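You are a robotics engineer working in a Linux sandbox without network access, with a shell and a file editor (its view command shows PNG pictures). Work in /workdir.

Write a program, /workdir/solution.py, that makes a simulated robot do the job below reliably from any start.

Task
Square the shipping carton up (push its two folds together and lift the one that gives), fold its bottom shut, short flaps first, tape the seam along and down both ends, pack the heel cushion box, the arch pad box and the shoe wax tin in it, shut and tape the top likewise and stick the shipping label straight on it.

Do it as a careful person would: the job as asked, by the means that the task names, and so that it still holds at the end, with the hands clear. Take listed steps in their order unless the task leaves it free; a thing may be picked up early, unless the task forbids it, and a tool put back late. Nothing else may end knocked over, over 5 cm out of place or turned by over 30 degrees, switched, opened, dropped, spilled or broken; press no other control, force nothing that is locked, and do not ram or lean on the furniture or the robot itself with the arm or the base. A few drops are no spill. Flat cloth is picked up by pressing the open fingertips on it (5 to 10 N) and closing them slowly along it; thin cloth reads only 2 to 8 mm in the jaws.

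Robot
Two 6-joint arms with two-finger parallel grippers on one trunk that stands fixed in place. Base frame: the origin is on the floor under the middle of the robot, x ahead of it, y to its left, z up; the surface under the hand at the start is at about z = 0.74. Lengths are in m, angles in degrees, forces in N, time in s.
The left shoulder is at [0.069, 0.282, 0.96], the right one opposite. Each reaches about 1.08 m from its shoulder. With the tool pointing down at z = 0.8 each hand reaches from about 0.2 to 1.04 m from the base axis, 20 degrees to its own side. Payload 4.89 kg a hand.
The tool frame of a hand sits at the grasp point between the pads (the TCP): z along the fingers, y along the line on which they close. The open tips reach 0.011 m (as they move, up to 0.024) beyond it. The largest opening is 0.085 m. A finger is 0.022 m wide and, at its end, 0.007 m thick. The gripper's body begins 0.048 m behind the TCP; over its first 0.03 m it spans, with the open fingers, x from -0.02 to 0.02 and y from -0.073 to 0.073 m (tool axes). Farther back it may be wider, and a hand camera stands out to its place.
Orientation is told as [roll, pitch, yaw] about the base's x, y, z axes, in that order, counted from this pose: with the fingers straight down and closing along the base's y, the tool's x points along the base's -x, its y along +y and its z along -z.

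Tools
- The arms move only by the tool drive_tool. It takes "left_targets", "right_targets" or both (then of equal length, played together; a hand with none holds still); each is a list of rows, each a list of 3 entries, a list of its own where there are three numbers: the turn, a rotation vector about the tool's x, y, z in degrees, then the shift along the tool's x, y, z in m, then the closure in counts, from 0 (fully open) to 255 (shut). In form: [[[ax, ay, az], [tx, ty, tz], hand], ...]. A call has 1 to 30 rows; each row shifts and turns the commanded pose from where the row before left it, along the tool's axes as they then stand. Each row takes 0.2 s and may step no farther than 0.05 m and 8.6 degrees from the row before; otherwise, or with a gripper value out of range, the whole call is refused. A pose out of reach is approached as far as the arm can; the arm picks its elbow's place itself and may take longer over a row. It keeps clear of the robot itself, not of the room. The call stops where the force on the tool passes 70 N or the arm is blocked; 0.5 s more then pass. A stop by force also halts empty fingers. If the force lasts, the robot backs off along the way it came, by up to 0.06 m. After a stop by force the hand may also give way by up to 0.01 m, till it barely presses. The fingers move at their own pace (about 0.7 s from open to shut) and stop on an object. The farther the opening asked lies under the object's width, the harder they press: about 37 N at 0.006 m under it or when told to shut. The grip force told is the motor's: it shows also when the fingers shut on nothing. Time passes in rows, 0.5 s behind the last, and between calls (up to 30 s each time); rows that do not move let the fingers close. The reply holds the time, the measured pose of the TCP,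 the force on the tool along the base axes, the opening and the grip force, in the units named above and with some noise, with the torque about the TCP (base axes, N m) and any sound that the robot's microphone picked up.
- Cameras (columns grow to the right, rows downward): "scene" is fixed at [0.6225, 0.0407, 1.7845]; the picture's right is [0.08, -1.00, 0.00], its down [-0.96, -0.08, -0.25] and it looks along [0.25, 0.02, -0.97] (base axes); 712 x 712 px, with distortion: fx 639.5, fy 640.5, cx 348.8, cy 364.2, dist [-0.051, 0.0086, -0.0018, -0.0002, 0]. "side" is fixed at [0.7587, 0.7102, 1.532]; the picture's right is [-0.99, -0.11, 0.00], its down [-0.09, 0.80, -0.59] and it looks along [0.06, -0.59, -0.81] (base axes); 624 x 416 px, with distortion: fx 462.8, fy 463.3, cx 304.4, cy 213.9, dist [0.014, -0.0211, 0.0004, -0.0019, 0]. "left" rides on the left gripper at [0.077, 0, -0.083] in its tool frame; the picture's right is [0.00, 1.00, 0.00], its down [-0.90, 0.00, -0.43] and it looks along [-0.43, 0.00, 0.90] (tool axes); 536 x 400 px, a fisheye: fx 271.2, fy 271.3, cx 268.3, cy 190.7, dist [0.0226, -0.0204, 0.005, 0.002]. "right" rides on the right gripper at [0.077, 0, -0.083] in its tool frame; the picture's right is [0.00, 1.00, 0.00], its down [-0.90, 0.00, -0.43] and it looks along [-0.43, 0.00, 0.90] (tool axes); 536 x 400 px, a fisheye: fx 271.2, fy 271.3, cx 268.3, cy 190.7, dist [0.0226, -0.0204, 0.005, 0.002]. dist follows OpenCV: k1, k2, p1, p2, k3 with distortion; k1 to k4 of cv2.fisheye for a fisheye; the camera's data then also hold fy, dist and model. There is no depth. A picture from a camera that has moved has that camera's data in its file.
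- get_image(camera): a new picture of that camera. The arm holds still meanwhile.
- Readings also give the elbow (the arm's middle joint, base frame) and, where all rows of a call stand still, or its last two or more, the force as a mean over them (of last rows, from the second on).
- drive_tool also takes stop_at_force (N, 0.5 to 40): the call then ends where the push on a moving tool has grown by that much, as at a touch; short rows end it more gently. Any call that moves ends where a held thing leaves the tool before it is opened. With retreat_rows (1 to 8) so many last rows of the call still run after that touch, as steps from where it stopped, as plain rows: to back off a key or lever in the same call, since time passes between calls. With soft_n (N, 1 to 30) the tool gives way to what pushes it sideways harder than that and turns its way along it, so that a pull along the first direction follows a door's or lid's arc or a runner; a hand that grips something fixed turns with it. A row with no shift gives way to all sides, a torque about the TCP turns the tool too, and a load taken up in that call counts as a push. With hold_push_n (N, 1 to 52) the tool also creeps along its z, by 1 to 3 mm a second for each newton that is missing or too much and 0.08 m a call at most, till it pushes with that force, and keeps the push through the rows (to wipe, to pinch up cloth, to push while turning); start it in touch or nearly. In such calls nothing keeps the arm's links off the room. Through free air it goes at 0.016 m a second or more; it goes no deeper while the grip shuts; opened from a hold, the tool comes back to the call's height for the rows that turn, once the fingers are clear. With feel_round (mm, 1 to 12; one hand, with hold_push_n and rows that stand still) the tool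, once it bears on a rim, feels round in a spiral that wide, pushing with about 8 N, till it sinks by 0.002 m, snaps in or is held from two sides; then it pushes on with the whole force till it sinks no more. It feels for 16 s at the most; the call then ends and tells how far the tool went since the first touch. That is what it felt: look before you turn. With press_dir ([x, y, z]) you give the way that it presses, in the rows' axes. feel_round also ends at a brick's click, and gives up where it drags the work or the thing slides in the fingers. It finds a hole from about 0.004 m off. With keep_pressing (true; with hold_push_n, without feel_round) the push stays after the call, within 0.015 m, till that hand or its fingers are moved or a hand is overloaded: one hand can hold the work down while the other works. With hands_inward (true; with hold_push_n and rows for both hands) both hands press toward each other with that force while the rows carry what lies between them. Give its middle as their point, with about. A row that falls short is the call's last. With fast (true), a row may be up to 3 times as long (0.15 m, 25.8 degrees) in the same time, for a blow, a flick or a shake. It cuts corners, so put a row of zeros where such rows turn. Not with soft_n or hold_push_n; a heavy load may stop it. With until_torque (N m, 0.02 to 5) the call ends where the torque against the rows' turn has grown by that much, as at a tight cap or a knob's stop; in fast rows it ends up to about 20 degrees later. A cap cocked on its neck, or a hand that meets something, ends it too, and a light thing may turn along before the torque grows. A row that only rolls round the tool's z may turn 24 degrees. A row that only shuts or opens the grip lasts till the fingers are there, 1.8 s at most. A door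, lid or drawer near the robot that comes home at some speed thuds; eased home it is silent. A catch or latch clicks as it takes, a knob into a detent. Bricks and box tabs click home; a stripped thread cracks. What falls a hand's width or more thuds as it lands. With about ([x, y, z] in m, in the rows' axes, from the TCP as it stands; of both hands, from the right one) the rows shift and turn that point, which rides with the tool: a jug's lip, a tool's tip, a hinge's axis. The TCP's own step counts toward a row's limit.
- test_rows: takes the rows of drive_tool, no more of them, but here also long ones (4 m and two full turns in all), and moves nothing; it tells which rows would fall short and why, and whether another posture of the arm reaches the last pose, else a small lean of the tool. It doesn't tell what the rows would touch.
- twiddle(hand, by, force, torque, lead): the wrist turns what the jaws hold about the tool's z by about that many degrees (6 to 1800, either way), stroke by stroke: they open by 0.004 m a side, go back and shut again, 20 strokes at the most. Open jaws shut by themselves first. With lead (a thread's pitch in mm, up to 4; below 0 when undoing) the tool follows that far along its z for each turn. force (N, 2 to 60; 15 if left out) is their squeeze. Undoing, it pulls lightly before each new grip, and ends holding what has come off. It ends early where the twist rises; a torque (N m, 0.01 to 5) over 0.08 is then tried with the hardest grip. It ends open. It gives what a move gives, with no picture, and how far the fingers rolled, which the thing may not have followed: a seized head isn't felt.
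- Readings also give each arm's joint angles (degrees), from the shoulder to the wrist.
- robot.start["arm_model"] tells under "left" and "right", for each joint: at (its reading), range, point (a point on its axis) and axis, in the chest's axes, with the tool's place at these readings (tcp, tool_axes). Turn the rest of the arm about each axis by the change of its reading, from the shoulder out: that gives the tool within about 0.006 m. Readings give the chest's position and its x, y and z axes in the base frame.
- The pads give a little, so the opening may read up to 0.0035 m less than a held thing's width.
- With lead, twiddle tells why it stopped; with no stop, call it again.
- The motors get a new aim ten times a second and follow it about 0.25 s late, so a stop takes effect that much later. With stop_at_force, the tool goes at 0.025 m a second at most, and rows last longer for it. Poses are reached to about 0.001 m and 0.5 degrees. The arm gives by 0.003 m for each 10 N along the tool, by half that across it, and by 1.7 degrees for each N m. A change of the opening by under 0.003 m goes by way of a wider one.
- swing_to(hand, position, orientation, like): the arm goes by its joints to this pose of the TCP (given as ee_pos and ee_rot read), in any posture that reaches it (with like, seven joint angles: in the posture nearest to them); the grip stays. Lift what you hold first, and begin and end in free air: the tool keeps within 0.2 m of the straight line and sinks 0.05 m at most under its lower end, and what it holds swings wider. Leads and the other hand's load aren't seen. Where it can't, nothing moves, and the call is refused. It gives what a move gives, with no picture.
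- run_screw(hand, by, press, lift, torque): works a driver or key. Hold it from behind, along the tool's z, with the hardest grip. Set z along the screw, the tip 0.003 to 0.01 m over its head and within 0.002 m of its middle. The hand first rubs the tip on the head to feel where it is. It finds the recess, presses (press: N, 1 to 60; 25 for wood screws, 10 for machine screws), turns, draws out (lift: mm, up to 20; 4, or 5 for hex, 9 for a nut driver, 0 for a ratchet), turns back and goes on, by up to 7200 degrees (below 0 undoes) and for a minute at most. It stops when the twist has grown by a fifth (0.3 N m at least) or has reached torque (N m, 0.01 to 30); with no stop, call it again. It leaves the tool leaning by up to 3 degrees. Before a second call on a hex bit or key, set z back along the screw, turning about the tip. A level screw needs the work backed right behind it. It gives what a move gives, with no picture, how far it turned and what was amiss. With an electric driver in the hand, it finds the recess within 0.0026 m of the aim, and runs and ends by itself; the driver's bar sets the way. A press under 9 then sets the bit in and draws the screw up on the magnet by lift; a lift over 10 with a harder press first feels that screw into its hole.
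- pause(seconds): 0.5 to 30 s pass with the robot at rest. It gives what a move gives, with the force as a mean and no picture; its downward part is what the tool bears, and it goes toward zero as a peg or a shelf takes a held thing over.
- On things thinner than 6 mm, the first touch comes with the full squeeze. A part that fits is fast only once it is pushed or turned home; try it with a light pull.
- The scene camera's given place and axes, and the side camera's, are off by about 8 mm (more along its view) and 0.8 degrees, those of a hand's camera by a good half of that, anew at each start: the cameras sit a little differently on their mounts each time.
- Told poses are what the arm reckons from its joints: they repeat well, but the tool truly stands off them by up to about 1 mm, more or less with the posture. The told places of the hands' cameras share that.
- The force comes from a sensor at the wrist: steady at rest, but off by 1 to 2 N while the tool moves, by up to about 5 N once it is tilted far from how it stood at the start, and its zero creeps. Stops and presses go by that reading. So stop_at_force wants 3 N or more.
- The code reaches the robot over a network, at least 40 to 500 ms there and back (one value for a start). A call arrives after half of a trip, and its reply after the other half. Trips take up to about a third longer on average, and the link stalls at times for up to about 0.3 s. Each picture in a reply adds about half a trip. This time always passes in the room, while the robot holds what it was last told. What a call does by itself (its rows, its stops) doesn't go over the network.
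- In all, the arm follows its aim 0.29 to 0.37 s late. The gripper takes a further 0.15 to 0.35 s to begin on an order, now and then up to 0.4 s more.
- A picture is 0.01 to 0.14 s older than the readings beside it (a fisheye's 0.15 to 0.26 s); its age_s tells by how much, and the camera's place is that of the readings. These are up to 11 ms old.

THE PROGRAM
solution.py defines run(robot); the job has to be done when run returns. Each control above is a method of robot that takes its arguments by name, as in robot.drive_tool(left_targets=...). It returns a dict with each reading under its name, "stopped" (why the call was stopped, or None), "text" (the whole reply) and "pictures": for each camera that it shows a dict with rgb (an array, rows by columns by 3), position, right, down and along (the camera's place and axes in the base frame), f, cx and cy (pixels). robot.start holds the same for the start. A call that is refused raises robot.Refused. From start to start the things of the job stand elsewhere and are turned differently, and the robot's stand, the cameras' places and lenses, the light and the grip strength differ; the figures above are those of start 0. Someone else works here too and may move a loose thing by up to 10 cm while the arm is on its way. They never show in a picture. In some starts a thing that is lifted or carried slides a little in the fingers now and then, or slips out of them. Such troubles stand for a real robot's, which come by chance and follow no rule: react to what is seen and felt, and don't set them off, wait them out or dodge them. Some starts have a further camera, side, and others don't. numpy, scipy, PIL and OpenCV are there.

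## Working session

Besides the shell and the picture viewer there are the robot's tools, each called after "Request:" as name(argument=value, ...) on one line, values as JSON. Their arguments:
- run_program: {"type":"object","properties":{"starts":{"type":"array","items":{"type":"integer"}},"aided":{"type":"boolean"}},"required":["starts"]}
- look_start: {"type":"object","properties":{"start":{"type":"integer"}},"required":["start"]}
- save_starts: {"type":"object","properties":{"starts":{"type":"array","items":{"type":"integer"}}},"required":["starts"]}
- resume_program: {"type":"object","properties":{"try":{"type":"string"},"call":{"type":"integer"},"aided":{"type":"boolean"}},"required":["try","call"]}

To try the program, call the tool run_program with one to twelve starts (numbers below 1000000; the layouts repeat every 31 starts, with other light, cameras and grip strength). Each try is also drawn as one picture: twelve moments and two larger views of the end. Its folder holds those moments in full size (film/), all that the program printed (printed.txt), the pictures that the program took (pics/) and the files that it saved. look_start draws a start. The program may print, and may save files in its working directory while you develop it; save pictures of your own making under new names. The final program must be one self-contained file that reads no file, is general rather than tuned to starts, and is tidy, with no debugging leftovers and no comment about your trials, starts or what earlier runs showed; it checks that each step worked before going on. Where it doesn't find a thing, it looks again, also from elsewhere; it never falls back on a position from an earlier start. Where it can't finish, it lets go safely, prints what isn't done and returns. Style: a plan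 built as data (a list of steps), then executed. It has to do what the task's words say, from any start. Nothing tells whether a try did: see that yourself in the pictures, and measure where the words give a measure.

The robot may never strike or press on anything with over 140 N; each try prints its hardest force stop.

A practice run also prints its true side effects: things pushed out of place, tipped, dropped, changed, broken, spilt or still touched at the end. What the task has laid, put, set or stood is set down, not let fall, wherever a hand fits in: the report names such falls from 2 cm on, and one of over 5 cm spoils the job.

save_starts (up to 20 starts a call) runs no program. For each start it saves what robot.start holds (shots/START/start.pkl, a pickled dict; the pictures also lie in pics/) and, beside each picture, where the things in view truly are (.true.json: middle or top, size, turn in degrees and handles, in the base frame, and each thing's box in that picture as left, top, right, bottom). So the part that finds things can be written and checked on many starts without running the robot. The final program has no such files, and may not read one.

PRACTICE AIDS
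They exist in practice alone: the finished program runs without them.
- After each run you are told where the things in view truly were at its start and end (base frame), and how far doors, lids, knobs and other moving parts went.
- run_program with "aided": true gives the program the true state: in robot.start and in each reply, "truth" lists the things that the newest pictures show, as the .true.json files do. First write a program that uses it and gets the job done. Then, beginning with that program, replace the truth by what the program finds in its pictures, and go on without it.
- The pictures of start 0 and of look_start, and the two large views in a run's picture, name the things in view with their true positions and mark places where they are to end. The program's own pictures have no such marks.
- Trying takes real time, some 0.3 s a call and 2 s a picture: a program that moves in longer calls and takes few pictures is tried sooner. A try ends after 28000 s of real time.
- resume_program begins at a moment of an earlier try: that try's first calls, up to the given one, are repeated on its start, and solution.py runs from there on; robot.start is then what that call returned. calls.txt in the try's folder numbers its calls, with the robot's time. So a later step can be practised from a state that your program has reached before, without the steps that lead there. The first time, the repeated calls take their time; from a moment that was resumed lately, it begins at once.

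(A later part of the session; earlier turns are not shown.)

Request:
run_program(starts=[22,33,34,35,36,37,38,39], aided=true)

```text
start 22: the program crashed; ended at 111 s after 64 calls; force stops 0; side effects: order gun is still touched; picture: runs/032_start22/film.png
truly, at the start (base frame, m): heel cushion box middle [0.84, 0.464, 0.767], turned 63.0 degrees; shipping carton inside top [0.798, 0.159, 0.833], turned -117.0 degrees; arch pad box middle [0.768, 0.5, 0.764], turned 63.0 degrees; shoe wax tin middle [0.698, 0.536, 0.761], turned 63.0 degrees; shipping label middle [0.689, -0.253, 0.815], turned -112.0 degrees; order board middle [0.77, 0.499, 0.744], turned 63.0 degrees; shipping carton right bottom flap middle [0.666, 0.001, 0.745], turned to -0.0 degrees (shut 90.0, open 0.0); shipping carton back bottom flap middle [0.672, 0.021, 0.752], turned to 0.0 degrees (shut 90.0, open 0.0); label feeder middle [0.702, -0.258, 0.777], turned -112.0 degrees; shipping carton right wall middle [0.749, -0.04, 0.745], turned to 2.0 degrees (shut 90.0, open 0.0); shipping carton back wall middle [0.758, -0.022, 0.752], turned to 178.0 degrees (shut 90.0, open 0.0); shipping carton left bottom flap middle [0.765, 0.198, 0.749], turned to 0.0 degrees (shut 90.0, open 0.0); shipping carton front bottom flap middle [0.752, 0.182, 0.742], turned to 0.0 degrees (shut 90.0, open 0.0); shipping carton right top flap middle [0.832, -0.082, 0.745], turned to -0.0 degrees (shut 90.0, open 0.0); shipping carton back top flap middle [0.844, -0.065, 0.752], turned to 0.0 degrees (shut 90.0, open 0.0)
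truly, at the end (base frame, m): heel cushion box middle [0.84, 0.464, 0.767], turned 63.0 degrees; shipping carton inside top [0.798, 0.159, 0.833], turned -117.0 degrees; arch pad box middle [0.768, 0.5, 0.764], turned 63.0 degrees; shoe wax tin middle [0.698, 0.536, 0.761], turned 63.0 degrees; shipping label middle [0.689, -0.253, 0.815], turned -112.0 degrees; red tape gun middle [0.89, -0.233, 0.947], turned 92.0 degrees; label feeder middle [0.702, -0.258, 0.777], turned -112.0 degrees; shipping carton right top flap middle [0.832, -0.082, 0.745], turned to -0.0 degrees (shut 90.0, open 0.0); shipping carton back top flap middle [0.844, -0.065, 0.752], turned to 0.0 degrees (shut 90.0, open 0.0); upturned shoe middle [1.128, -0.43, 0.82], turned -90.0 degrees; order board middle [0.77, 0.499, 0.744], turned 63.0 degrees; shipping carton right wall middle [0.749, -0.04, 0.745], turned to 2.0 degrees (shut 90.0, open 0.0); shipping carton back wall middle [0.758, -0.022, 0.752], turned to 178.0 degrees (shut 90.0, open 0.0); shipping carton left bottom flap middle [0.765, 0.198, 0.749], turned to 0.0 degrees (shut 90.0, open 0.0); shipping carton right bottom flap middle [0.666, 0.001, 0.745], turned to -0.0 degrees (shut 90.0, open 0.0); shipping carton front bottom flap middle [0.752, 0.182, 0.742], turned to 0.0 degrees (shut 90.0, open 0.0)
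truly, parts that move: shipping carton right bottom flap turns from 90 (shut) to 0 (open) degrees: -0 at the start, -0 to -0 on the way, -0 at the end; shipping carton back bottom flap turns from 90 (shut) to 0 (open) degrees: 0 at the start, 0 to 0 on the way, 0 at the end; shipping carton right wall turns from 90 (shut) to 0 (open) degrees: 2 at the start, 2 to 2 on the way, 2 at the end; shipping carton back wall turns from 90 (shut) to 0 (open) degrees: 178 at the start, 178 to 178 on the way, 178 at the end; shipping carton left bottom flap turns from 90 (shut) to 0 (open) degrees: 0 at the start, 0 to 0 on the way, 0 at the end; shipping carton front bottom flap turns from 90 (shut) to 0 (open) degrees: 0 at the start, 0 to 0 on the way, 0 at the end; shipping carton right top flap turns from 90 (shut) to 0 (open) degrees: -0 at the start, -0 to -0 on the way, -0 at the end; shipping carton back top flap turns from 90 (shut) to 0 (open) degrees: 0 at the start, 0 to 0 on the way, 0 at the end
grip 19.1 18.5
-0.185 | 10 | 0 | [-0.  -1.2 -0.1] tilt 0 | [ 2.4 -1.3 11.5] tilt 17 | [ 1.9 -0.8 12.3] tilt 18
-0.173 | 10 | 0 | [ 1.3 -1.2  1.1] tilt 0 | [ 0.8 -0.9  2. ] tilt 0 | [ 1.  -1.1  1.6] tilt 1
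-0.176 | 35 | 0 | [ 4.7 -0.5  5.4] tilt 0 | [ 4.4 -0.5  6.1] tilt 1 | [ 4.6 -0.9  6.5] tilt 1
Traceback (most recent call last):
  File "solution.py", line 1832, in run
    rig.move({'right': pitched(pitch, 0.15)}, {'right': pitched(pitch, 0.06)}, may_stop=True); rig.pause(3); out.append(state())
    ~~~~~~~~^^^^^^^^^^^^^^^^^^^^^^^^^^^^^^^^^^^^^^^^^^^^^^^^^^^^^^^^^^^^^^^^^^^^^^^^^^^^^^^^^
  File "solution.py", line 312, in move
    return self.play({h: t[1:] + t[-1:] * dwell for h, t in tracks.items()}, **options)
           ~~~~~~~~~^^^^^^^^^^^^^^^^^^^^^^^^^^^^^^^^^^^^^^^^^^^^^^^^^^^^^^^^^^^^^^^^^^^
  File "solution.py", line 290, in play
    require(not short, 'a hand fell short of its aim')
    ~~~~~~~^^^^^^^^^^^^^^^^^^^^^^^^^^^^^^^^^^^^^^^^^^^
  File "solution.py", line 26, in require
    raise Failure(complaint)
<run_path>.Failure: a hand fell short of its aim

start 33: the program ran to its end; ended at 157 s after 87 calls; force stops 0; side effects: none; picture: runs/032_start33/film.png
truly, at the start (base frame, m): shipping carton middle [0.788, 0.07, 0.742], turned -90.0 degrees; heel cushion box middle [0.853, 0.449, 0.767], turned -171.0 degrees; shipping carton inside top [0.743, 0.07, 0.833], turned -90.0 degrees; arch pad box middle [0.865, 0.37, 0.764], turned -171.0 degrees; shoe wax tin middle [0.877, 0.292, 0.761], turned -171.0 degrees; shipping label middle [0.709, -0.34, 0.815], turned -90.0 degrees; shipping carton back bottom flap middle [0.692, -0.11, 0.752], turned to 0.0 degrees (shut 90.0, open 0.0); label feeder middle [0.723, -0.34, 0.777], turned -90.0 degrees; shipping carton back wall middle [0.788, -0.11, 0.752], turned to 178.0 degrees (shut 90.0, open 0.0); shipping carton front bottom flap middle [0.692, 0.07, 0.742], turned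 to 0.0 degrees (shut 90.0, open 0.0); shipping carton left bottom flap middle [0.696, 0.09, 0.749], turned to 0.0 degrees (shut 90.0, open 0.0); shipping carton back top flap middle [0.884, -0.11, 0.752], turned to 0.0 degrees (shut 90.0, open 0.0); red tape gun middle [0.888, -0.405, 0.769], turned 90.0 degrees; shipping carton left wall middle [0.788, 0.09, 0.749], turned to 2.0 degrees (shut 90.0, open 0.0)
truly, at the end (base frame, m): shipping carton middle [0.788, 0.07, 0.742], turned -90.0 degrees; heel cushion box middle [0.853, 0.449, 0.767], turned -171.0 degrees; shipping carton inside top [0.743, 0.07, 0.833], turned -90.0 degrees; arch pad box middle [0.865, 0.37, 0.764], turned -171.0 degrees; shoe wax tin middle [0.877, 0.292, 0.761], turned -171.0 degrees; shipping label middle [0.709, -0.34, 0.815], turned -90.0 degrees; red tape gun middle [0.886, -0.398, 0.769], turned 90.0 degrees; label feeder middle [0.723, -0.34, 0.777], turned -90.0 degrees; upturned shoe middle [1.128, -0.53, 0.82], turned -90.0 degrees; shipping carton right top flap middle [0.88, -0.13, 0.745], turned to -0.0 degrees (shut 90.0, open 0.0); shipping carton back top flap middle [0.884, -0.11, 0.752], turned to 0.0 degrees (shut 90.0, open 0.0); shipping carton right wall middle [0.788, -0.13, 0.745], turned to 2.0 degrees (shut 90.0, open 0.0); shipping carton back wall middle [0.788, -0.11, 0.752], turned to 178.0 degrees (shut 90.0, open 0.0); shipping carton right bottom flap middle [0.696, -0.13, 0.745], turned to -0.0 degrees (shut 90.0, open 0.0); shipping carton back bottom flap middle [0.692, -0.11, 0.752], turned to 0.0 degrees (shut 90.0, open 0.0); wooden sole middle [1.334, -0.45, 0.754], turned -90.0 degrees
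truly, parts that move: shipping carton back bottom flap turns from 90 (shut) to 0 (open) degrees: 0 at the start, 0 to 0 on the way, 0 at the end; shipping carton back wall turns from 90 (shut) to 0 (open) degrees: 178 at the start, 178 to 178 on the way, 178 at the end; shipping carton front bottom flap turns from 90 (shut) to 0 (open) degrees: 0 at the start, 0 to 0 on the way, 0 at the end; shipping carton left bottom flap turns from 90 (shut) to 0 (open) degrees: 0 at the start, 0 to 0 on the way, 0 at the end; shipping carton back top flap turns from 90 (shut) to 0 (open) degrees: 0 at the start, 0 to 0 on the way, 0 at the end; shipping carton left wall turns from 90 (shut) to 0 (open) degrees: 2 at the start, 2 to 2 on the way, 2 at the end; shipping carton right wall turns from 90 (shut) to 0 (open) degrees: 2 at the start, 2 to 2 on the way, 2 at the end; shipping carton right bottom flap turns from 90 (shut) to 0 (open) degrees: -0 at the start, -0 to -0 on the way, -0 at the end
grip 25.0 23.9
-0.185 | 10 | 0 | [-0.2 -1.1  0.4] tilt 0 | [ 1.8 -1.4 12.6] tilt 17 | [ 2.  -1.2 12.3] tilt 17
-0.173 | 10 | 0 | [ 1.1 -1.   1.1] tilt 0 | [ 1.  -1.4  1.6] tilt 0 | [ 1.  -0.9  1. ] tilt 0
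-0.176 | 35 | 0 | [ 4.8 -1.2  5. ] tilt 0 | [ 5.  -0.9  5.5] tilt 1 | [ 5.3 -1.1  5.8] tilt 1
-0.185 | 10 | 45 | [ 0.4 -1.3  1.6] tilt 0 | [ 0.6 -1.   2.3] tilt 46 | [ 0.6 -1.3  3.5] tilt 46
-0.173 | 10 | 30 | [ 0.9 -0.7  2. ] tilt 0 | [ 0.9 -1.2  2.1] tilt 30 | [ 0.5 -1.1  1.7] tilt 30

start 34: the program ran to its end; ended at 152 s after 87 calls; force stops 0; side effects: none; picture: runs/032_start34/film.png
truly, at the start (base frame, m): shipping carton middle [0.788, 0.02, 0.742], turned -90.0 degrees; heel cushion box middle [0.92, 0.336, 0.767], turned 138.0 degrees; shipping carton inside top [0.743, 0.02, 0.833], turned -90.0 degrees; arch pad box middle [0.867, 0.277, 0.764], turned 138.0 degrees; shoe wax tin middle [0.814, 0.218, 0.761], turned 138.0 degrees; shipping label middle [0.709, -0.39, 0.815], turned -90.0 degrees; shipping carton back bottom flap middle [0.692, -0.16, 0.752], turned to 0.0 degrees (shut 90.0, open 0.0); shipping carton front bottom flap middle [0.692, 0.02, 0.742], turned to 0.0 degrees (shut 90.0, open 0.0); shipping carton back wall middle [0.788, -0.16, 0.752], turned to 178.0 degrees (shut 90.0, open 0.0); shipping carton left bottom flap middle [0.696, 0.04, 0.749], turned to 0.0 degrees (shut 90.0, open 0.0); label feeder middle [0.723, -0.39, 0.777], turned -90.0 degrees; shipping carton left wall middle [0.788, 0.04, 0.749], turned to 2.0 degrees (shut 90.0, open 0.0)
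truly, at the end (base frame, m): shipping carton middle [0.788, 0.02, 0.742], turned -90.0 degrees; heel cushion box middle [0.92, 0.336, 0.767], turned 138.0 degrees; shipping carton inside top [0.743, 0.02, 0.833], turned -90.0 degrees; arch pad box middle [0.867, 0.277, 0.764], turned 138.0 degrees; shoe wax tin middle [0.814, 0.218, 0.761], turned 138.0 degrees; shipping label middle [0.709, -0.39, 0.815], turned -90.0 degrees; red tape gun middle [0.883, -0.449, 0.769], turned 89.0 degrees; label feeder middle [0.723, -0.39, 0.777], turned -90.0 degrees; upturned shoe middle [1.128, -0.58, 0.82], turned -90.0 degrees; shipping carton right top flap middle [0.88, -0.18, 0.745], turned to -0.0 degrees (shut 90.0, open 0.0); shipping carton back top flap middle [0.884, -0.16, 0.752], turned to 0.0 degrees (shut 90.0, open 0.0); shipping carton right wall middle [0.788, -0.18, 0.745], turned to 2.0 degrees (shut 90.0, open 0.0); shipping carton back wall middle [0.788, -0.16, 0.752], turned to 178.0 degrees (shut 90.0, open 0.0); shipping carton right bottom flap middle [0.696, -0.18, 0.745], turned to -0.0 degrees (shut 90.0, open 0.0); shipping carton back bottom flap middle [0.692, -0.16, 0.752], turned to 0.0 degrees (shut 90.0, open 0.0); wooden sole middle [1.334, -0.5, 0.754], turned -90.0 degrees
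truly, parts that move: shipping carton back bottom flap turns from 90 (shut) to 0 (open) degrees: 0 at the start, 0 to 0 on the way, 0 at the end; shipping carton front bottom flap turns from 90 (shut) to 0 (open) degrees: 0 at the start, 0 to 0 on the way, 0 at the end; shipping carton back wall turns from 90 (shut) to 0 (open) degrees: 178 at the start, 178 to 178 on the way, 178 at the end; shipping carton left bottom flap turns from 90 (shut) to 0 (open) degrees: 0 at the start, 0 to 0 on the way, 0 at the end; shipping carton left wall turns from 90 (shut) to 0 (open) degrees: 2 at the start, 2 to 2 on the way, 2 at the end; shipping carton back top flap turns from 90 (shut) to 0 (open) degrees: 0 at the start, 0 to 0 on the way, 0 at the end; shipping carton right bottom flap turns from 90 (shut) to 0 (open) degrees: -0 at the start, -0 to -0 on the way, -0 at the end; shipping carton right wall turns from 90 (shut) to 0 (open) degrees: 2 at the start, 2 to 2 on the way, 2 at the end
grip 23.7 16.6
-0.185 | 10 | 0 | [ 0.1 -0.8  0.6] tilt 0 | [-0.1 -0.7  1.8] tilt 1 | [-0.1 -0.5  1.2] tilt 2
-0.173 | 10 | 0 | [ 1.3 -0.9  1.7] tilt 0 | [ 1.6 -1.   1.6] tilt 0 | [ 1.8 -1.1  1.6] tilt 0
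-0.176 | 35 | 0 | [ 5.  -1.3  5.7] tilt 0 | [ 4.8 -1.2  5.6] tilt 1 | [ 4.3 -1.3  6.1] tilt 1
-0.185 | 10 | 45 | [ 0.8 -0.9  1.5] tilt 0 | [ 1.7 -1.6  3. ] tilt 46 | [ 1.4 -1.4  2.9] tilt 46
-0.173 | 10 | 30 | [ 1.1 -0.7  1.3] tilt 0 | [ 1.9 -1.4  1.2] tilt 29 | [ 1.8 -1.4  1.3] tilt 29

start 35: the program ran to its end; ended at 172 s after 87 calls; force stops 0; side effects: none; picture: runs/032_start35/film.png
truly, at the start (base frame, m): shipping carton middle [0.788, 0.02, 0.742], turned -90.0 degrees; heel cushion box middle [0.736, 0.272, 0.767], turned -81.0 degrees; shipping carton inside top [0.743, 0.02, 0.833], turned -90.0 degrees; arch pad box middle [0.815, 0.285, 0.764], turned -81.0 degrees; shoe wax tin middle [0.893, 0.298, 0.761], turned -81.0 degrees; shipping label middle [0.709, -0.39, 0.815], turned -90.0 degrees; order board middle [0.813, 0.285, 0.744], turned -81.0 degrees; shipping carton back bottom flap middle [0.692, -0.16, 0.752], turned to 0.0 degrees (shut 90.0, open 0.0); shipping carton right bottom flap middle [0.696, -0.18, 0.745], turned to -0.0 degrees (shut 90.0, open 0.0); shipping carton back wall middle [0.788, -0.16, 0.752], turned to 178.0 degrees (shut 90.0, open 0.0); shipping carton front bottom flap middle [0.692, 0.02, 0.742], turned to 0.0 degrees (shut 90.0, open 0.0); shipping carton left bottom flap middle [0.696, 0.04, 0.749], turned to 0.0 degrees (shut 90.0, open 0.0); shipping carton right wall middle [0.788, -0.18, 0.745], turned to 2.0 degrees (shut 90.0, open 0.0); label feeder middle [0.723, -0.39, 0.777], turned -90.0 degrees; cream tray middle [0.833, 0.685, 0.757], turned -90.0 degrees
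truly, at the end (base frame, m): shipping carton middle [0.788, 0.02, 0.742], turned -90.0 degrees; heel cushion box middle [0.736, 0.272, 0.767], turned -81.0 degrees; shipping carton inside top [0.743, 0.02, 0.833], turned -90.0 degrees; arch pad box middle [0.815, 0.285, 0.764], turned -81.0 degrees; shoe wax tin middle [0.893, 0.298, 0.761], turned -81.0 degrees; shipping label middle [0.709, -0.39, 0.815], turned -90.0 degrees; red tape gun middle [0.882, -0.448, 0.769], turned 90.0 degrees; label feeder middle [0.723, -0.39, 0.777], turned -90.0 degrees; upturned shoe middle [1.128, -0.58, 0.82], turned -90.0 degrees; shipping carton right top flap middle [0.88, -0.18, 0.745], turned to -0.0 degrees (shut 90.0, open 0.0); shipping carton back top flap middle [0.884, -0.16, 0.752], turned to 0.0 degrees (shut 90.0, open 0.0); shipping carton right wall middle [0.788, -0.18, 0.745], turned to 2.0 degrees (shut 90.0, open 0.0); order board middle [0.813, 0.285, 0.744], turned -81.0 degrees; shipping carton back wall middle [0.788, -0.16, 0.752], turned to 178.0 degrees (shut 90.0, open 0.0); shipping carton right bottom flap middle [0.696, -0.18, 0.745], turned to -0.0 degrees (shut 90.0, open 0.0); shipping carton back bottom flap middle [0.692, -0.16, 0.752], turned to 0.0 degrees (shut 90.0, open 0.0)
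truly, parts that move: shipping carton back bottom flap turns from 90 (shut) to 0 (open) degrees: 0 at the start, 0 to 0 on the way, 0 at the end; shipping carton right bottom flap turns from 90 (shut) to 0 (open) degrees: -0 at the start, -0 to -0 on the way, -0 at the end; shipping carton back wall turns from 90 (shut) to 0 (open) degrees: 178 at the start, 178 to 178 on the way, 178 at the end; shipping carton front bottom flap turns from 90 (shut) to 0 (open) degrees: 0 at the start, 0 to 0 on the way, 0 at the end; shipping carton left bottom flap turns from 90 (shut) to 0 (open) degrees: 0 at the start, 0 to 0 on the way, 0 at the end; shipping carton right wall turns from 90 (shut) to 0 (open) degrees: 2 at the start, 2 to 2 on the way, 2 at the end; shipping carton right top flap turns from 90 (shut) to 0 (open) degrees: -0 at the start, -0 to -0 on the way, -0 at the end; shipping carton back top flap turns from 90 (shut) to 0 (open) degrees: 0 at the start, 0 to 0 on the way, 0 at the end
grip 22.7 25.1
-0.185 | 10 | 0 | [-0.3 -0.6  0.2] tilt 0 | [ 0.1 -1.   0.5] tilt 1 | [-1.  -1.3  0.5] tilt 1
-0.173 | 10 | 0 | [ 1.1 -0.6  1.5] tilt 0 | [ 1.4 -1.6  1.9] tilt 0 | [ 1.3 -1.6  1.8] tilt 0
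-0.176 | 35 | 0 | [ 4.2 -1.   5.5] tilt 0 | [ 4.6 -1.3  5.7] tilt 1 | [ 4.7 -1.2  6.1] tilt 1
-0.185 | 10 | 45 | [ 1.1 -0.2  1. ] tilt 0 | [ 1.5 -1.3  1.7] tilt 46 | [ 1.2 -1.5  1.8] tilt 46
-0.173 | 10 | 30 | [ 1.1 -1.   1.6] tilt 0 | [ 1.5 -1.3  1.3] tilt 29 | [ 1.  -1.   0.9] tilt 29

start 36: the program crashed; ended at 106 s after 64 calls; force stops 0; side effects: order gun is still touched; picture: runs/032_start36/film.png
truly, at the start (base frame, m): shipping carton middle [0.788, 0.17, 0.742], turned -90.0 degrees; heel cushion box middle [0.757, 0.486, 0.767], turned -136.0 degrees; shipping carton inside top [0.743, 0.17, 0.833], turned -90.0 degrees; arch pad box middle [0.812, 0.429, 0.764], turned -136.0 degrees; shoe wax tin middle [0.867, 0.372, 0.761], turned -136.0 degrees; shipping label middle [0.709, -0.24, 0.815], turned -90.0 degrees; shipping carton back bottom flap middle [0.692, -0.01, 0.752], turned to 0.0 degrees (shut 90.0, open 0.0); label feeder middle [0.723, -0.24, 0.777], turned -90.0 degrees; shipping carton back wall middle [0.788, -0.01, 0.752], turned to 178.0 degrees (shut 90.0, open 0.0); shipping carton front bottom flap middle [0.692, 0.17, 0.742], turned to 0.0 degrees (shut 90.0, open 0.0); shipping carton left bottom flap middle [0.696, 0.19, 0.749], turned to 0.0 degrees (shut 90.0, open 0.0); order board middle [0.811, 0.43, 0.744], turned -136.0 degrees; shipping carton back top flap middle [0.884, -0.01, 0.752], turned to 0.0 degrees (shut 90.0, open 0.0); shipping carton left wall middle [0.788, 0.19, 0.749], turned to 2.0 degrees (shut 90.0, open 0.0)
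truly, at the end (base frame, m): shipping carton middle [0.788, 0.17, 0.742], turned -90.0 degrees; heel cushion box middle [0.757, 0.486, 0.767], turned -136.0 degrees; shipping carton inside top [0.743, 0.17, 0.833], turned -90.0 degrees; arch pad box middle [0.812, 0.429, 0.764], turned -136.0 degrees; shoe wax tin middle [0.867, 0.372, 0.761], turned -136.0 degrees; shipping label middle [0.709, -0.24, 0.815], turned -90.0 degrees; red tape gun middle [0.886, -0.233, 0.951], turned 90.0 degrees; label feeder middle [0.723, -0.24, 0.777], turned -90.0 degrees; upturned shoe middle [1.128, -0.43, 0.82], turned -90.0 degrees; shipping carton back top flap middle [0.884, -0.01, 0.752], turned to 0.0 degrees (shut 90.0, open 0.0); shipping carton back wall middle [0.788, -0.01, 0.752], turned to 178.0 degrees (shut 90.0, open 0.0); order board middle [0.811, 0.43, 0.744], turned -136.0 degrees; shipping carton left bottom flap middle [0.696, 0.19, 0.749], turned to 0.0 degrees (shut 90.0, open 0.0); shipping carton back bottom flap middle [0.692, -0.01, 0.752], turned to 0.0 degrees (shut 90.0, open 0.0); shipping carton front bottom flap middle [0.692, 0.17, 0.742], turned to 0.0 degrees (shut 90.0, open 0.0); shipping carton left wall middle [0.788, 0.19, 0.749], turned to 2.0 degrees (shut 90.0, open 0.0)
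truly, parts that move: shipping carton back bottom flap turns from 90 (shut) to 0 (open) degrees: 0 at the start, 0 to 0 on the way, 0 at the end; shipping carton back wall turns from 90 (shut) to 0 (open) degrees: 178 at the start, 178 to 178 on the way, 178 at the end; shipping carton front bottom flap turns from 90 (shut) to 0 (open) degrees: 0 at the start, 0 to 0 on the way, 0 at the end; shipping carton left bottom flap turns from 90 (shut) to 0 (open) degrees: 0 at the start, 0 to 0 on the way, 0 at the end; shipping carton back top flap turns from 90 (shut) to 0 (open) degrees: 0 at the start, 0 to 0 on the way, 0 at the end; shipping carton left wall turns from 90 (shut) to 0 (open) degrees: 2 at the start, 2 to 2 on the way, 2 at the end; shipping carton right wall turns from 90 (shut) to 0 (open) degrees: 2 at the start, 2 to 2 on the way, 2 at the end; shipping carton right bottom flap turns from 90 (shut) to 0 (open) degrees: -0 at the start, -0 to -0 on the way, -0 at the end
grip 30.3 29.8
-0.185 | 10 | 0 | [ 0.8 -1.   0.2] tilt 0 | [-0.5 -0.5  0.6] tilt 1 | [ 0.  -0.5  0.4] tilt 0
-0.173 | 10 | 0 | [ 1.5 -0.5  1. ] tilt 0 | [ 1.6 -0.4  0.4] tilt 0 | [ 1.6 -1.2  1.2] tilt 0
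-0.176 | 35 | 0 | [5.  0.  5.2] tilt 0 | [ 4.4 -0.2  5.7] tilt 1 | [ 4.9 -0.3  6.7] tilt 1
Traceback (most recent call last):
  File "solution.py", line 1832, in run
    rig.move({'right': pitched(pitch, 0.15)}, {'right': pitched(pitch, 0.06)}, may_stop=True); rig.pause(3); out.append(state())
    ~~~~~~~~^^^^^^^^^^^^^^^^^^^^^^^^^^^^^^^^^^^^^^^^^^^^^^^^^^^^^^^^^^^^^^^^^^^^^^^^^^^^^^^^^
  File "solution.py", line 312, in move
    return self.play({h: t[1:] + t[-1:] * dwell for h, t in tracks.items()}, **options)
           ~~~~~~~~~^^^^^^^^^^^^^^^^^^^^^^^^^^^^^^^^^^^^^^^^^^^^^^^^^^^^^^^^^^^^^^^^^^^
  File "solution.py", line 290, in play
    require(not short, 'a hand fell short of its aim')
    ~~~~~~~^^^^^^^^^^^^^^^^^^^^^^^^^^^^^^^^^^^^^^^^^^^
  File "solution.py", line 26, in require
    raise Failure(complaint)
<run_path>.Failure: a hand fell short of its aim

start 37: the program ran to its end; ended at 143 s after 88 calls; force stops 1, the hardest at 82 N; side effects: none; picture: runs/032_start37/film.png
truly, at the start (base frame, m): shipping carton middle [0.788, 0.02, 0.742], turned -90.0 degrees; heel cushion box middle [0.754, 0.236, 0.767], turned -63.0 degrees; shipping carton inside top [0.743, 0.02, 0.833], turned -90.0 degrees; arch pad box middle [0.825, 0.272, 0.764], turned -63.0 degrees; shoe wax tin middle [0.895, 0.308, 0.761], turned -63.0 degrees; shipping label middle [0.709, -0.39, 0.815], turned -90.0 degrees; shipping carton back bottom flap middle [0.692, -0.16, 0.752], turned to 0.0 degrees (shut 90.0, open 0.0); shipping carton back wall middle [0.788, -0.16, 0.752], turned to 178.0 degrees (shut 90.0, open 0.0); shipping carton front bottom flap middle [0.692, 0.02, 0.742], turned to 0.0 degrees (shut 90.0, open 0.0); label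 feeder middle [0.723, -0.39, 0.777], turned -90.0 degrees; shipping carton left bottom flap middle [0.696, 0.04, 0.749], turned to 0.0 degrees (shut 90.0, open 0.0); shipping carton back top flap middle [0.884, -0.16, 0.752], turned to 0.0 degrees (shut 90.0, open 0.0); shipping carton left wall middle [0.788, 0.04, 0.749], turned to 2.0 degrees (shut 90.0, open 0.0); order board middle [0.823, 0.271, 0.744], turned -63.0 degrees; shipping carton front top flap middle [0.884, 0.02, 0.742], turned to 0.0 degrees (shut 90.0, open 0.0); shipping carton left top flap middle [0.88, 0.04, 0.749], turned to 0.0 degrees (shut 90.0, open 0.0)
truly, at the end (base frame, m): shipping carton middle [0.788, 0.02, 0.742], turned -90.0 degrees; heel cushion box middle [0.754, 0.236, 0.767], turned -63.0 degrees; shipping carton inside top [0.743, 0.02, 0.833], turned -90.0 degrees; arch pad box middle [0.825, 0.272, 0.764], turned -63.0 degrees; shoe wax tin middle [0.895, 0.308, 0.761], turned -63.0 degrees; shipping label middle [0.709, -0.39, 0.815], turned -90.0 degrees; red tape gun middle [0.901, -0.446, 0.769], turned 91.0 degrees; label feeder middle [0.723, -0.39, 0.777], turned -90.0 degrees; upturned shoe middle [1.128, -0.58, 0.82], turned -90.0 degrees; shipping carton right top flap middle [0.88, -0.18, 0.745], turned to -0.0 degrees (shut 90.0, open 0.0); shipping carton back top flap middle [0.884, -0.16, 0.752], turned to 0.0 degrees (shut 90.0, open 0.0); shipping carton right wall middle [0.788, -0.18, 0.745], turned to 2.0 degrees (shut 90.0, open 0.0); shipping carton back wall middle [0.788, -0.16, 0.752], turned to 178.0 degrees (shut 90.0, open 0.0); shipping carton right bottom flap middle [0.696, -0.18, 0.745], turned to -0.0 degrees (shut 90.0, open 0.0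); shipping carton back bottom flap middle [0.692, -0.16, 0.752], turned to 0.0 degrees (shut 90.0, open 0.0); order board middle [0.823, 0.271, 0.744], turned -63.0 degrees
truly, parts that move: shipping carton back bottom flap turns from 90 (shut) to 0 (open) degrees: 0 at the start, 0 to 0 on the way, 0 at the end; shipping carton back wall turns from 90 (shut) to 0 (open) degrees: 178 at the start, 178 to 178 on the way, 178 at the end; shipping carton front bottom flap turns from 90 (shut) to 0 (open) degrees: 0 at the start, 0 to 0 on the way, 0 at the end; shipping carton left bottom flap turns from 90 (shut) to 0 (open) degrees: 0 at the start, 0 to 0 on the way, 0 at the end; shipping carton back top flap turns from 90 (shut) to 0 (open) degrees: 0 at the start, 0 to 0 on the way, 0 at the end; shipping carton left wall turns from 90 (shut) to 0 (open) degrees: 2 at the start, 2 to 2 on the way, 2 at the end; shipping carton front top flap turns from 90 (shut) to 0 (open) degrees: 0 at the start, 0 to 0 on the way, 0 at the end; shipping carton left top flap turns from 90 (shut) to 0 (open) degrees: 0 at the start, 0 to 0 on the way, 0 at the end
grip 26.0 25.7
-0.185 | 10 | 0 | [ 0.3 -0.8  0.6] tilt 0 | [ 0.  -1.   0.9] tilt 0 | [ 0.4 -0.8  0.4] tilt 0
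-0.173 | 10 | 0 | [ 2.3 -0.3  1.6] tilt 0 | [ 3.1 -0.6  3.7] tilt 4 | [ 3.2 -0.6  4.4] tilt 4
-0.176 | 35 | 0 | [ 4.3 -0.9  4.5] tilt 0 | [ 4.9 -1.   5.4] tilt 0 | [ 4.8 -0.1  5.2] tilt 0
-0.185 | 10 | 45 | [ 0.8 -0.7  1. ] tilt 0 | [ 0.7 -1.3  0.3] tilt 45 | [ 1.  -1.1  1.4] tilt 45
-0.173 | 10 | 30 | [ 1.4 -1.   1.8] tilt 0 | [ 12.8  13.4 136.9] tilt 0 | [ 12.5  12.1 136.9] tilt 0

start 38: the program ran to its end; ended at 3 s after 1 calls; force stops 0; side effects: none; picture: runs/032_start38/film.png
truly, at the start (base frame, m): shipping carton middle [0.787, 0.09, 0.742], turned -81.0 degrees; heel cushion box middle [0.922, 0.392, 0.767], turned 70.0 degrees; shipping carton inside top [0.743, 0.083, 0.833], turned -81.0 degrees; arch pad box middle [0.847, 0.42, 0.764], turned 70.0 degrees; shoe wax tin middle [0.772, 0.448, 0.761], turned 70.0 degrees; shipping label middle [0.726, -0.318, 0.815], turned -99.0 degrees; shipping carton back bottom flap middle [0.719, -0.102, 0.752], turned to 0.0 degrees (shut 90.0, open 0.0); label feeder middle [0.74, -0.32, 0.777], turned -99.0 degrees; shipping carton front bottom flap middle [0.692, 0.076, 0.742], turned to 0.0 degrees (shut 90.0, open 0.0); shipping carton left bottom flap middle [0.692, 0.096, 0.749], turned to 0.0 degrees (shut 90.0, open 0.0); shipping carton back wall middle [0.814, -0.087, 0.752], turned to 178.0 degrees (shut 90.0, open 0.0); shipping carton left wall middle [0.784, 0.11, 0.749], turned to 2.0 degrees (shut 90.0, open 0.0)
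truly, at the end (base frame, m): shipping carton middle [0.787, 0.09, 0.742], turned -81.0 degrees; heel cushion box middle [0.922, 0.392, 0.767], turned 70.0 degrees; shipping carton inside top [0.743, 0.083, 0.833], turned -81.0 degrees; arch pad box middle [0.847, 0.42, 0.764], turned 70.0 degrees; shoe wax tin middle [0.772, 0.448, 0.761], turned 70.0 degrees; shipping label middle [0.726, -0.318, 0.815], turned -99.0 degrees; shipping carton back bottom flap middle [0.719, -0.102, 0.752], turned to 0.0 degrees (shut 90.0, open 0.0); label feeder middle [0.74, -0.32, 0.777], turned -99.0 degrees; shipping carton front bottom flap middle [0.692, 0.076, 0.742], turned to 0.0 degrees (shut 90.0, open 0.0); shipping carton left bottom flap middle [0.692, 0.096, 0.749], turned to 0.0 degrees (shut 90.0, open 0.0); shipping carton back wall middle [0.814, -0.087, 0.752], turned to 178.0 degrees (shut 90.0, open 0.0); shipping carton left wall middle [0.784, 0.11, 0.749], turned to 2.0 degrees (shut 90.0, open 0.0)
truly, parts that move: shipping carton back bottom flap turns from 90 (shut) to 0 (open) degrees: 0 at the start, 0 to 0 on the way, 0 at the end; shipping carton front bottom flap turns from 90 (shut) to 0 (open) degrees: 0 at the start, 0 to 0 on the way, 0 at the end; shipping carton left bottom flap turns from 90 (shut) to 0 (open) degrees: 0 at the start, 0 to 0 on the way, 0 at the end; shipping carton back wall turns from 90 (shut) to 0 (open) degrees: 178 at the start, 178 to 178 on the way, 178 at the end; shipping carton left wall turns from 90 (shut) to 0 (open) degrees: 2 at the start, 2 to 2 on the way, 2 at the end
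grip 32.9 33.9

start 39: the program ran to its end; ended at 3 s after 1 calls; force stops 0; side effects: none; picture: runs/032_start39/film.png
truly, at the start (base frame, m): shipping carton middle [0.812, 0.119, 0.742], turned -74.0 degrees; heel cushion box middle [0.968, 0.394, 0.767], turned 108.0 degrees; shipping carton inside top [0.769, 0.107, 0.833], turned -74.0 degrees; arch pad box middle [0.892, 0.37, 0.764], turned 108.0 degrees; shoe wax tin middle [0.817, 0.346, 0.761], turned 108.0 degrees; shipping label middle [0.696, -0.338, 0.815], turned -65.0 degrees; shipping carton left bottom flap middle [0.718, 0.113, 0.749], turned to 0.0 degrees (shut 90.0, open 0.0); label feeder middle [0.708, -0.333, 0.777], turned -65.0 degrees; shipping carton back bottom flap middle [0.769, -0.08, 0.752], turned to 0.0 degrees (shut 90.0, open 0.0); shipping carton front bottom flap middle [0.719, 0.093, 0.742], turned to 0.0 degrees (shut 90.0, open 0.0); shipping carton right bottom flap middle [0.778, -0.099, 0.745], turned to -0.0 degrees (shut 90.0, open 0.0); order board middle [0.894, 0.371, 0.744], turned 108.0 degrees; shipping carton left wall middle [0.807, 0.138, 0.749], turned to 2.0 degrees (shut 90.0, open 0.0)
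truly, at the end (base frame, m): shipping carton middle [0.812, 0.119, 0.742], turned -74.0 degrees; heel cushion box middle [0.968, 0.394, 0.767], turned 108.0 degrees; shipping carton inside top [0.769, 0.107, 0.833], turned -74.0 degrees; arch pad box middle [0.892, 0.37, 0.764], turned 108.0 degrees; shoe wax tin middle [0.817, 0.346, 0.761], turned 108.0 degrees; shipping label middle [0.696, -0.338, 0.815], turned -65.0 degrees; shipping carton left bottom flap middle [0.718, 0.113, 0.749], turned to 0.0 degrees (shut 90.0, open 0.0); label feeder middle [0.708, -0.333, 0.777], turned -65.0 degrees; shipping carton back bottom flap middle [0.769, -0.08, 0.752], turned to 0.0 degrees (shut 90.0, open 0.0); shipping carton front bottom flap middle [0.719, 0.093, 0.742], turned to 0.0 degrees (shut 90.0, open 0.0); shipping carton right bottom flap middle [0.778, -0.099, 0.745], turned to -0.0 degrees (shut 90.0, open 0.0); order board middle [0.894, 0.371, 0.744], turned 108.0 degrees; shipping carton left wall middle [0.807, 0.138, 0.749], turned to 2.0 degrees (shut 90.0, open 0.0)
truly, parts that move: shipping carton left bottom flap turns from 90 (shut) to 0 (open) degrees: 0 at the start, 0 to 0 on the way, 0 at the end; shipping carton back bottom flap turns from 90 (shut) to 0 (open) degrees: 0 at the start, 0 to 0 on the way, 0 at the end; shipping carton front bottom flap turns from 90 (shut) to 0 (open) degrees: 0 at the start, 0 to 0 on the way, 0 at the end; shipping carton right bottom flap turns from 90 (shut) to 0 (open) degrees: -0 at the start, -0 to -0 on the way, -0 at the end; shipping carton left wall turns from 90 (shut) to 0 (open) degrees: 2 at the start, 2 to 2 on the way, 2 at the end
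grip 30.9 35.0
```

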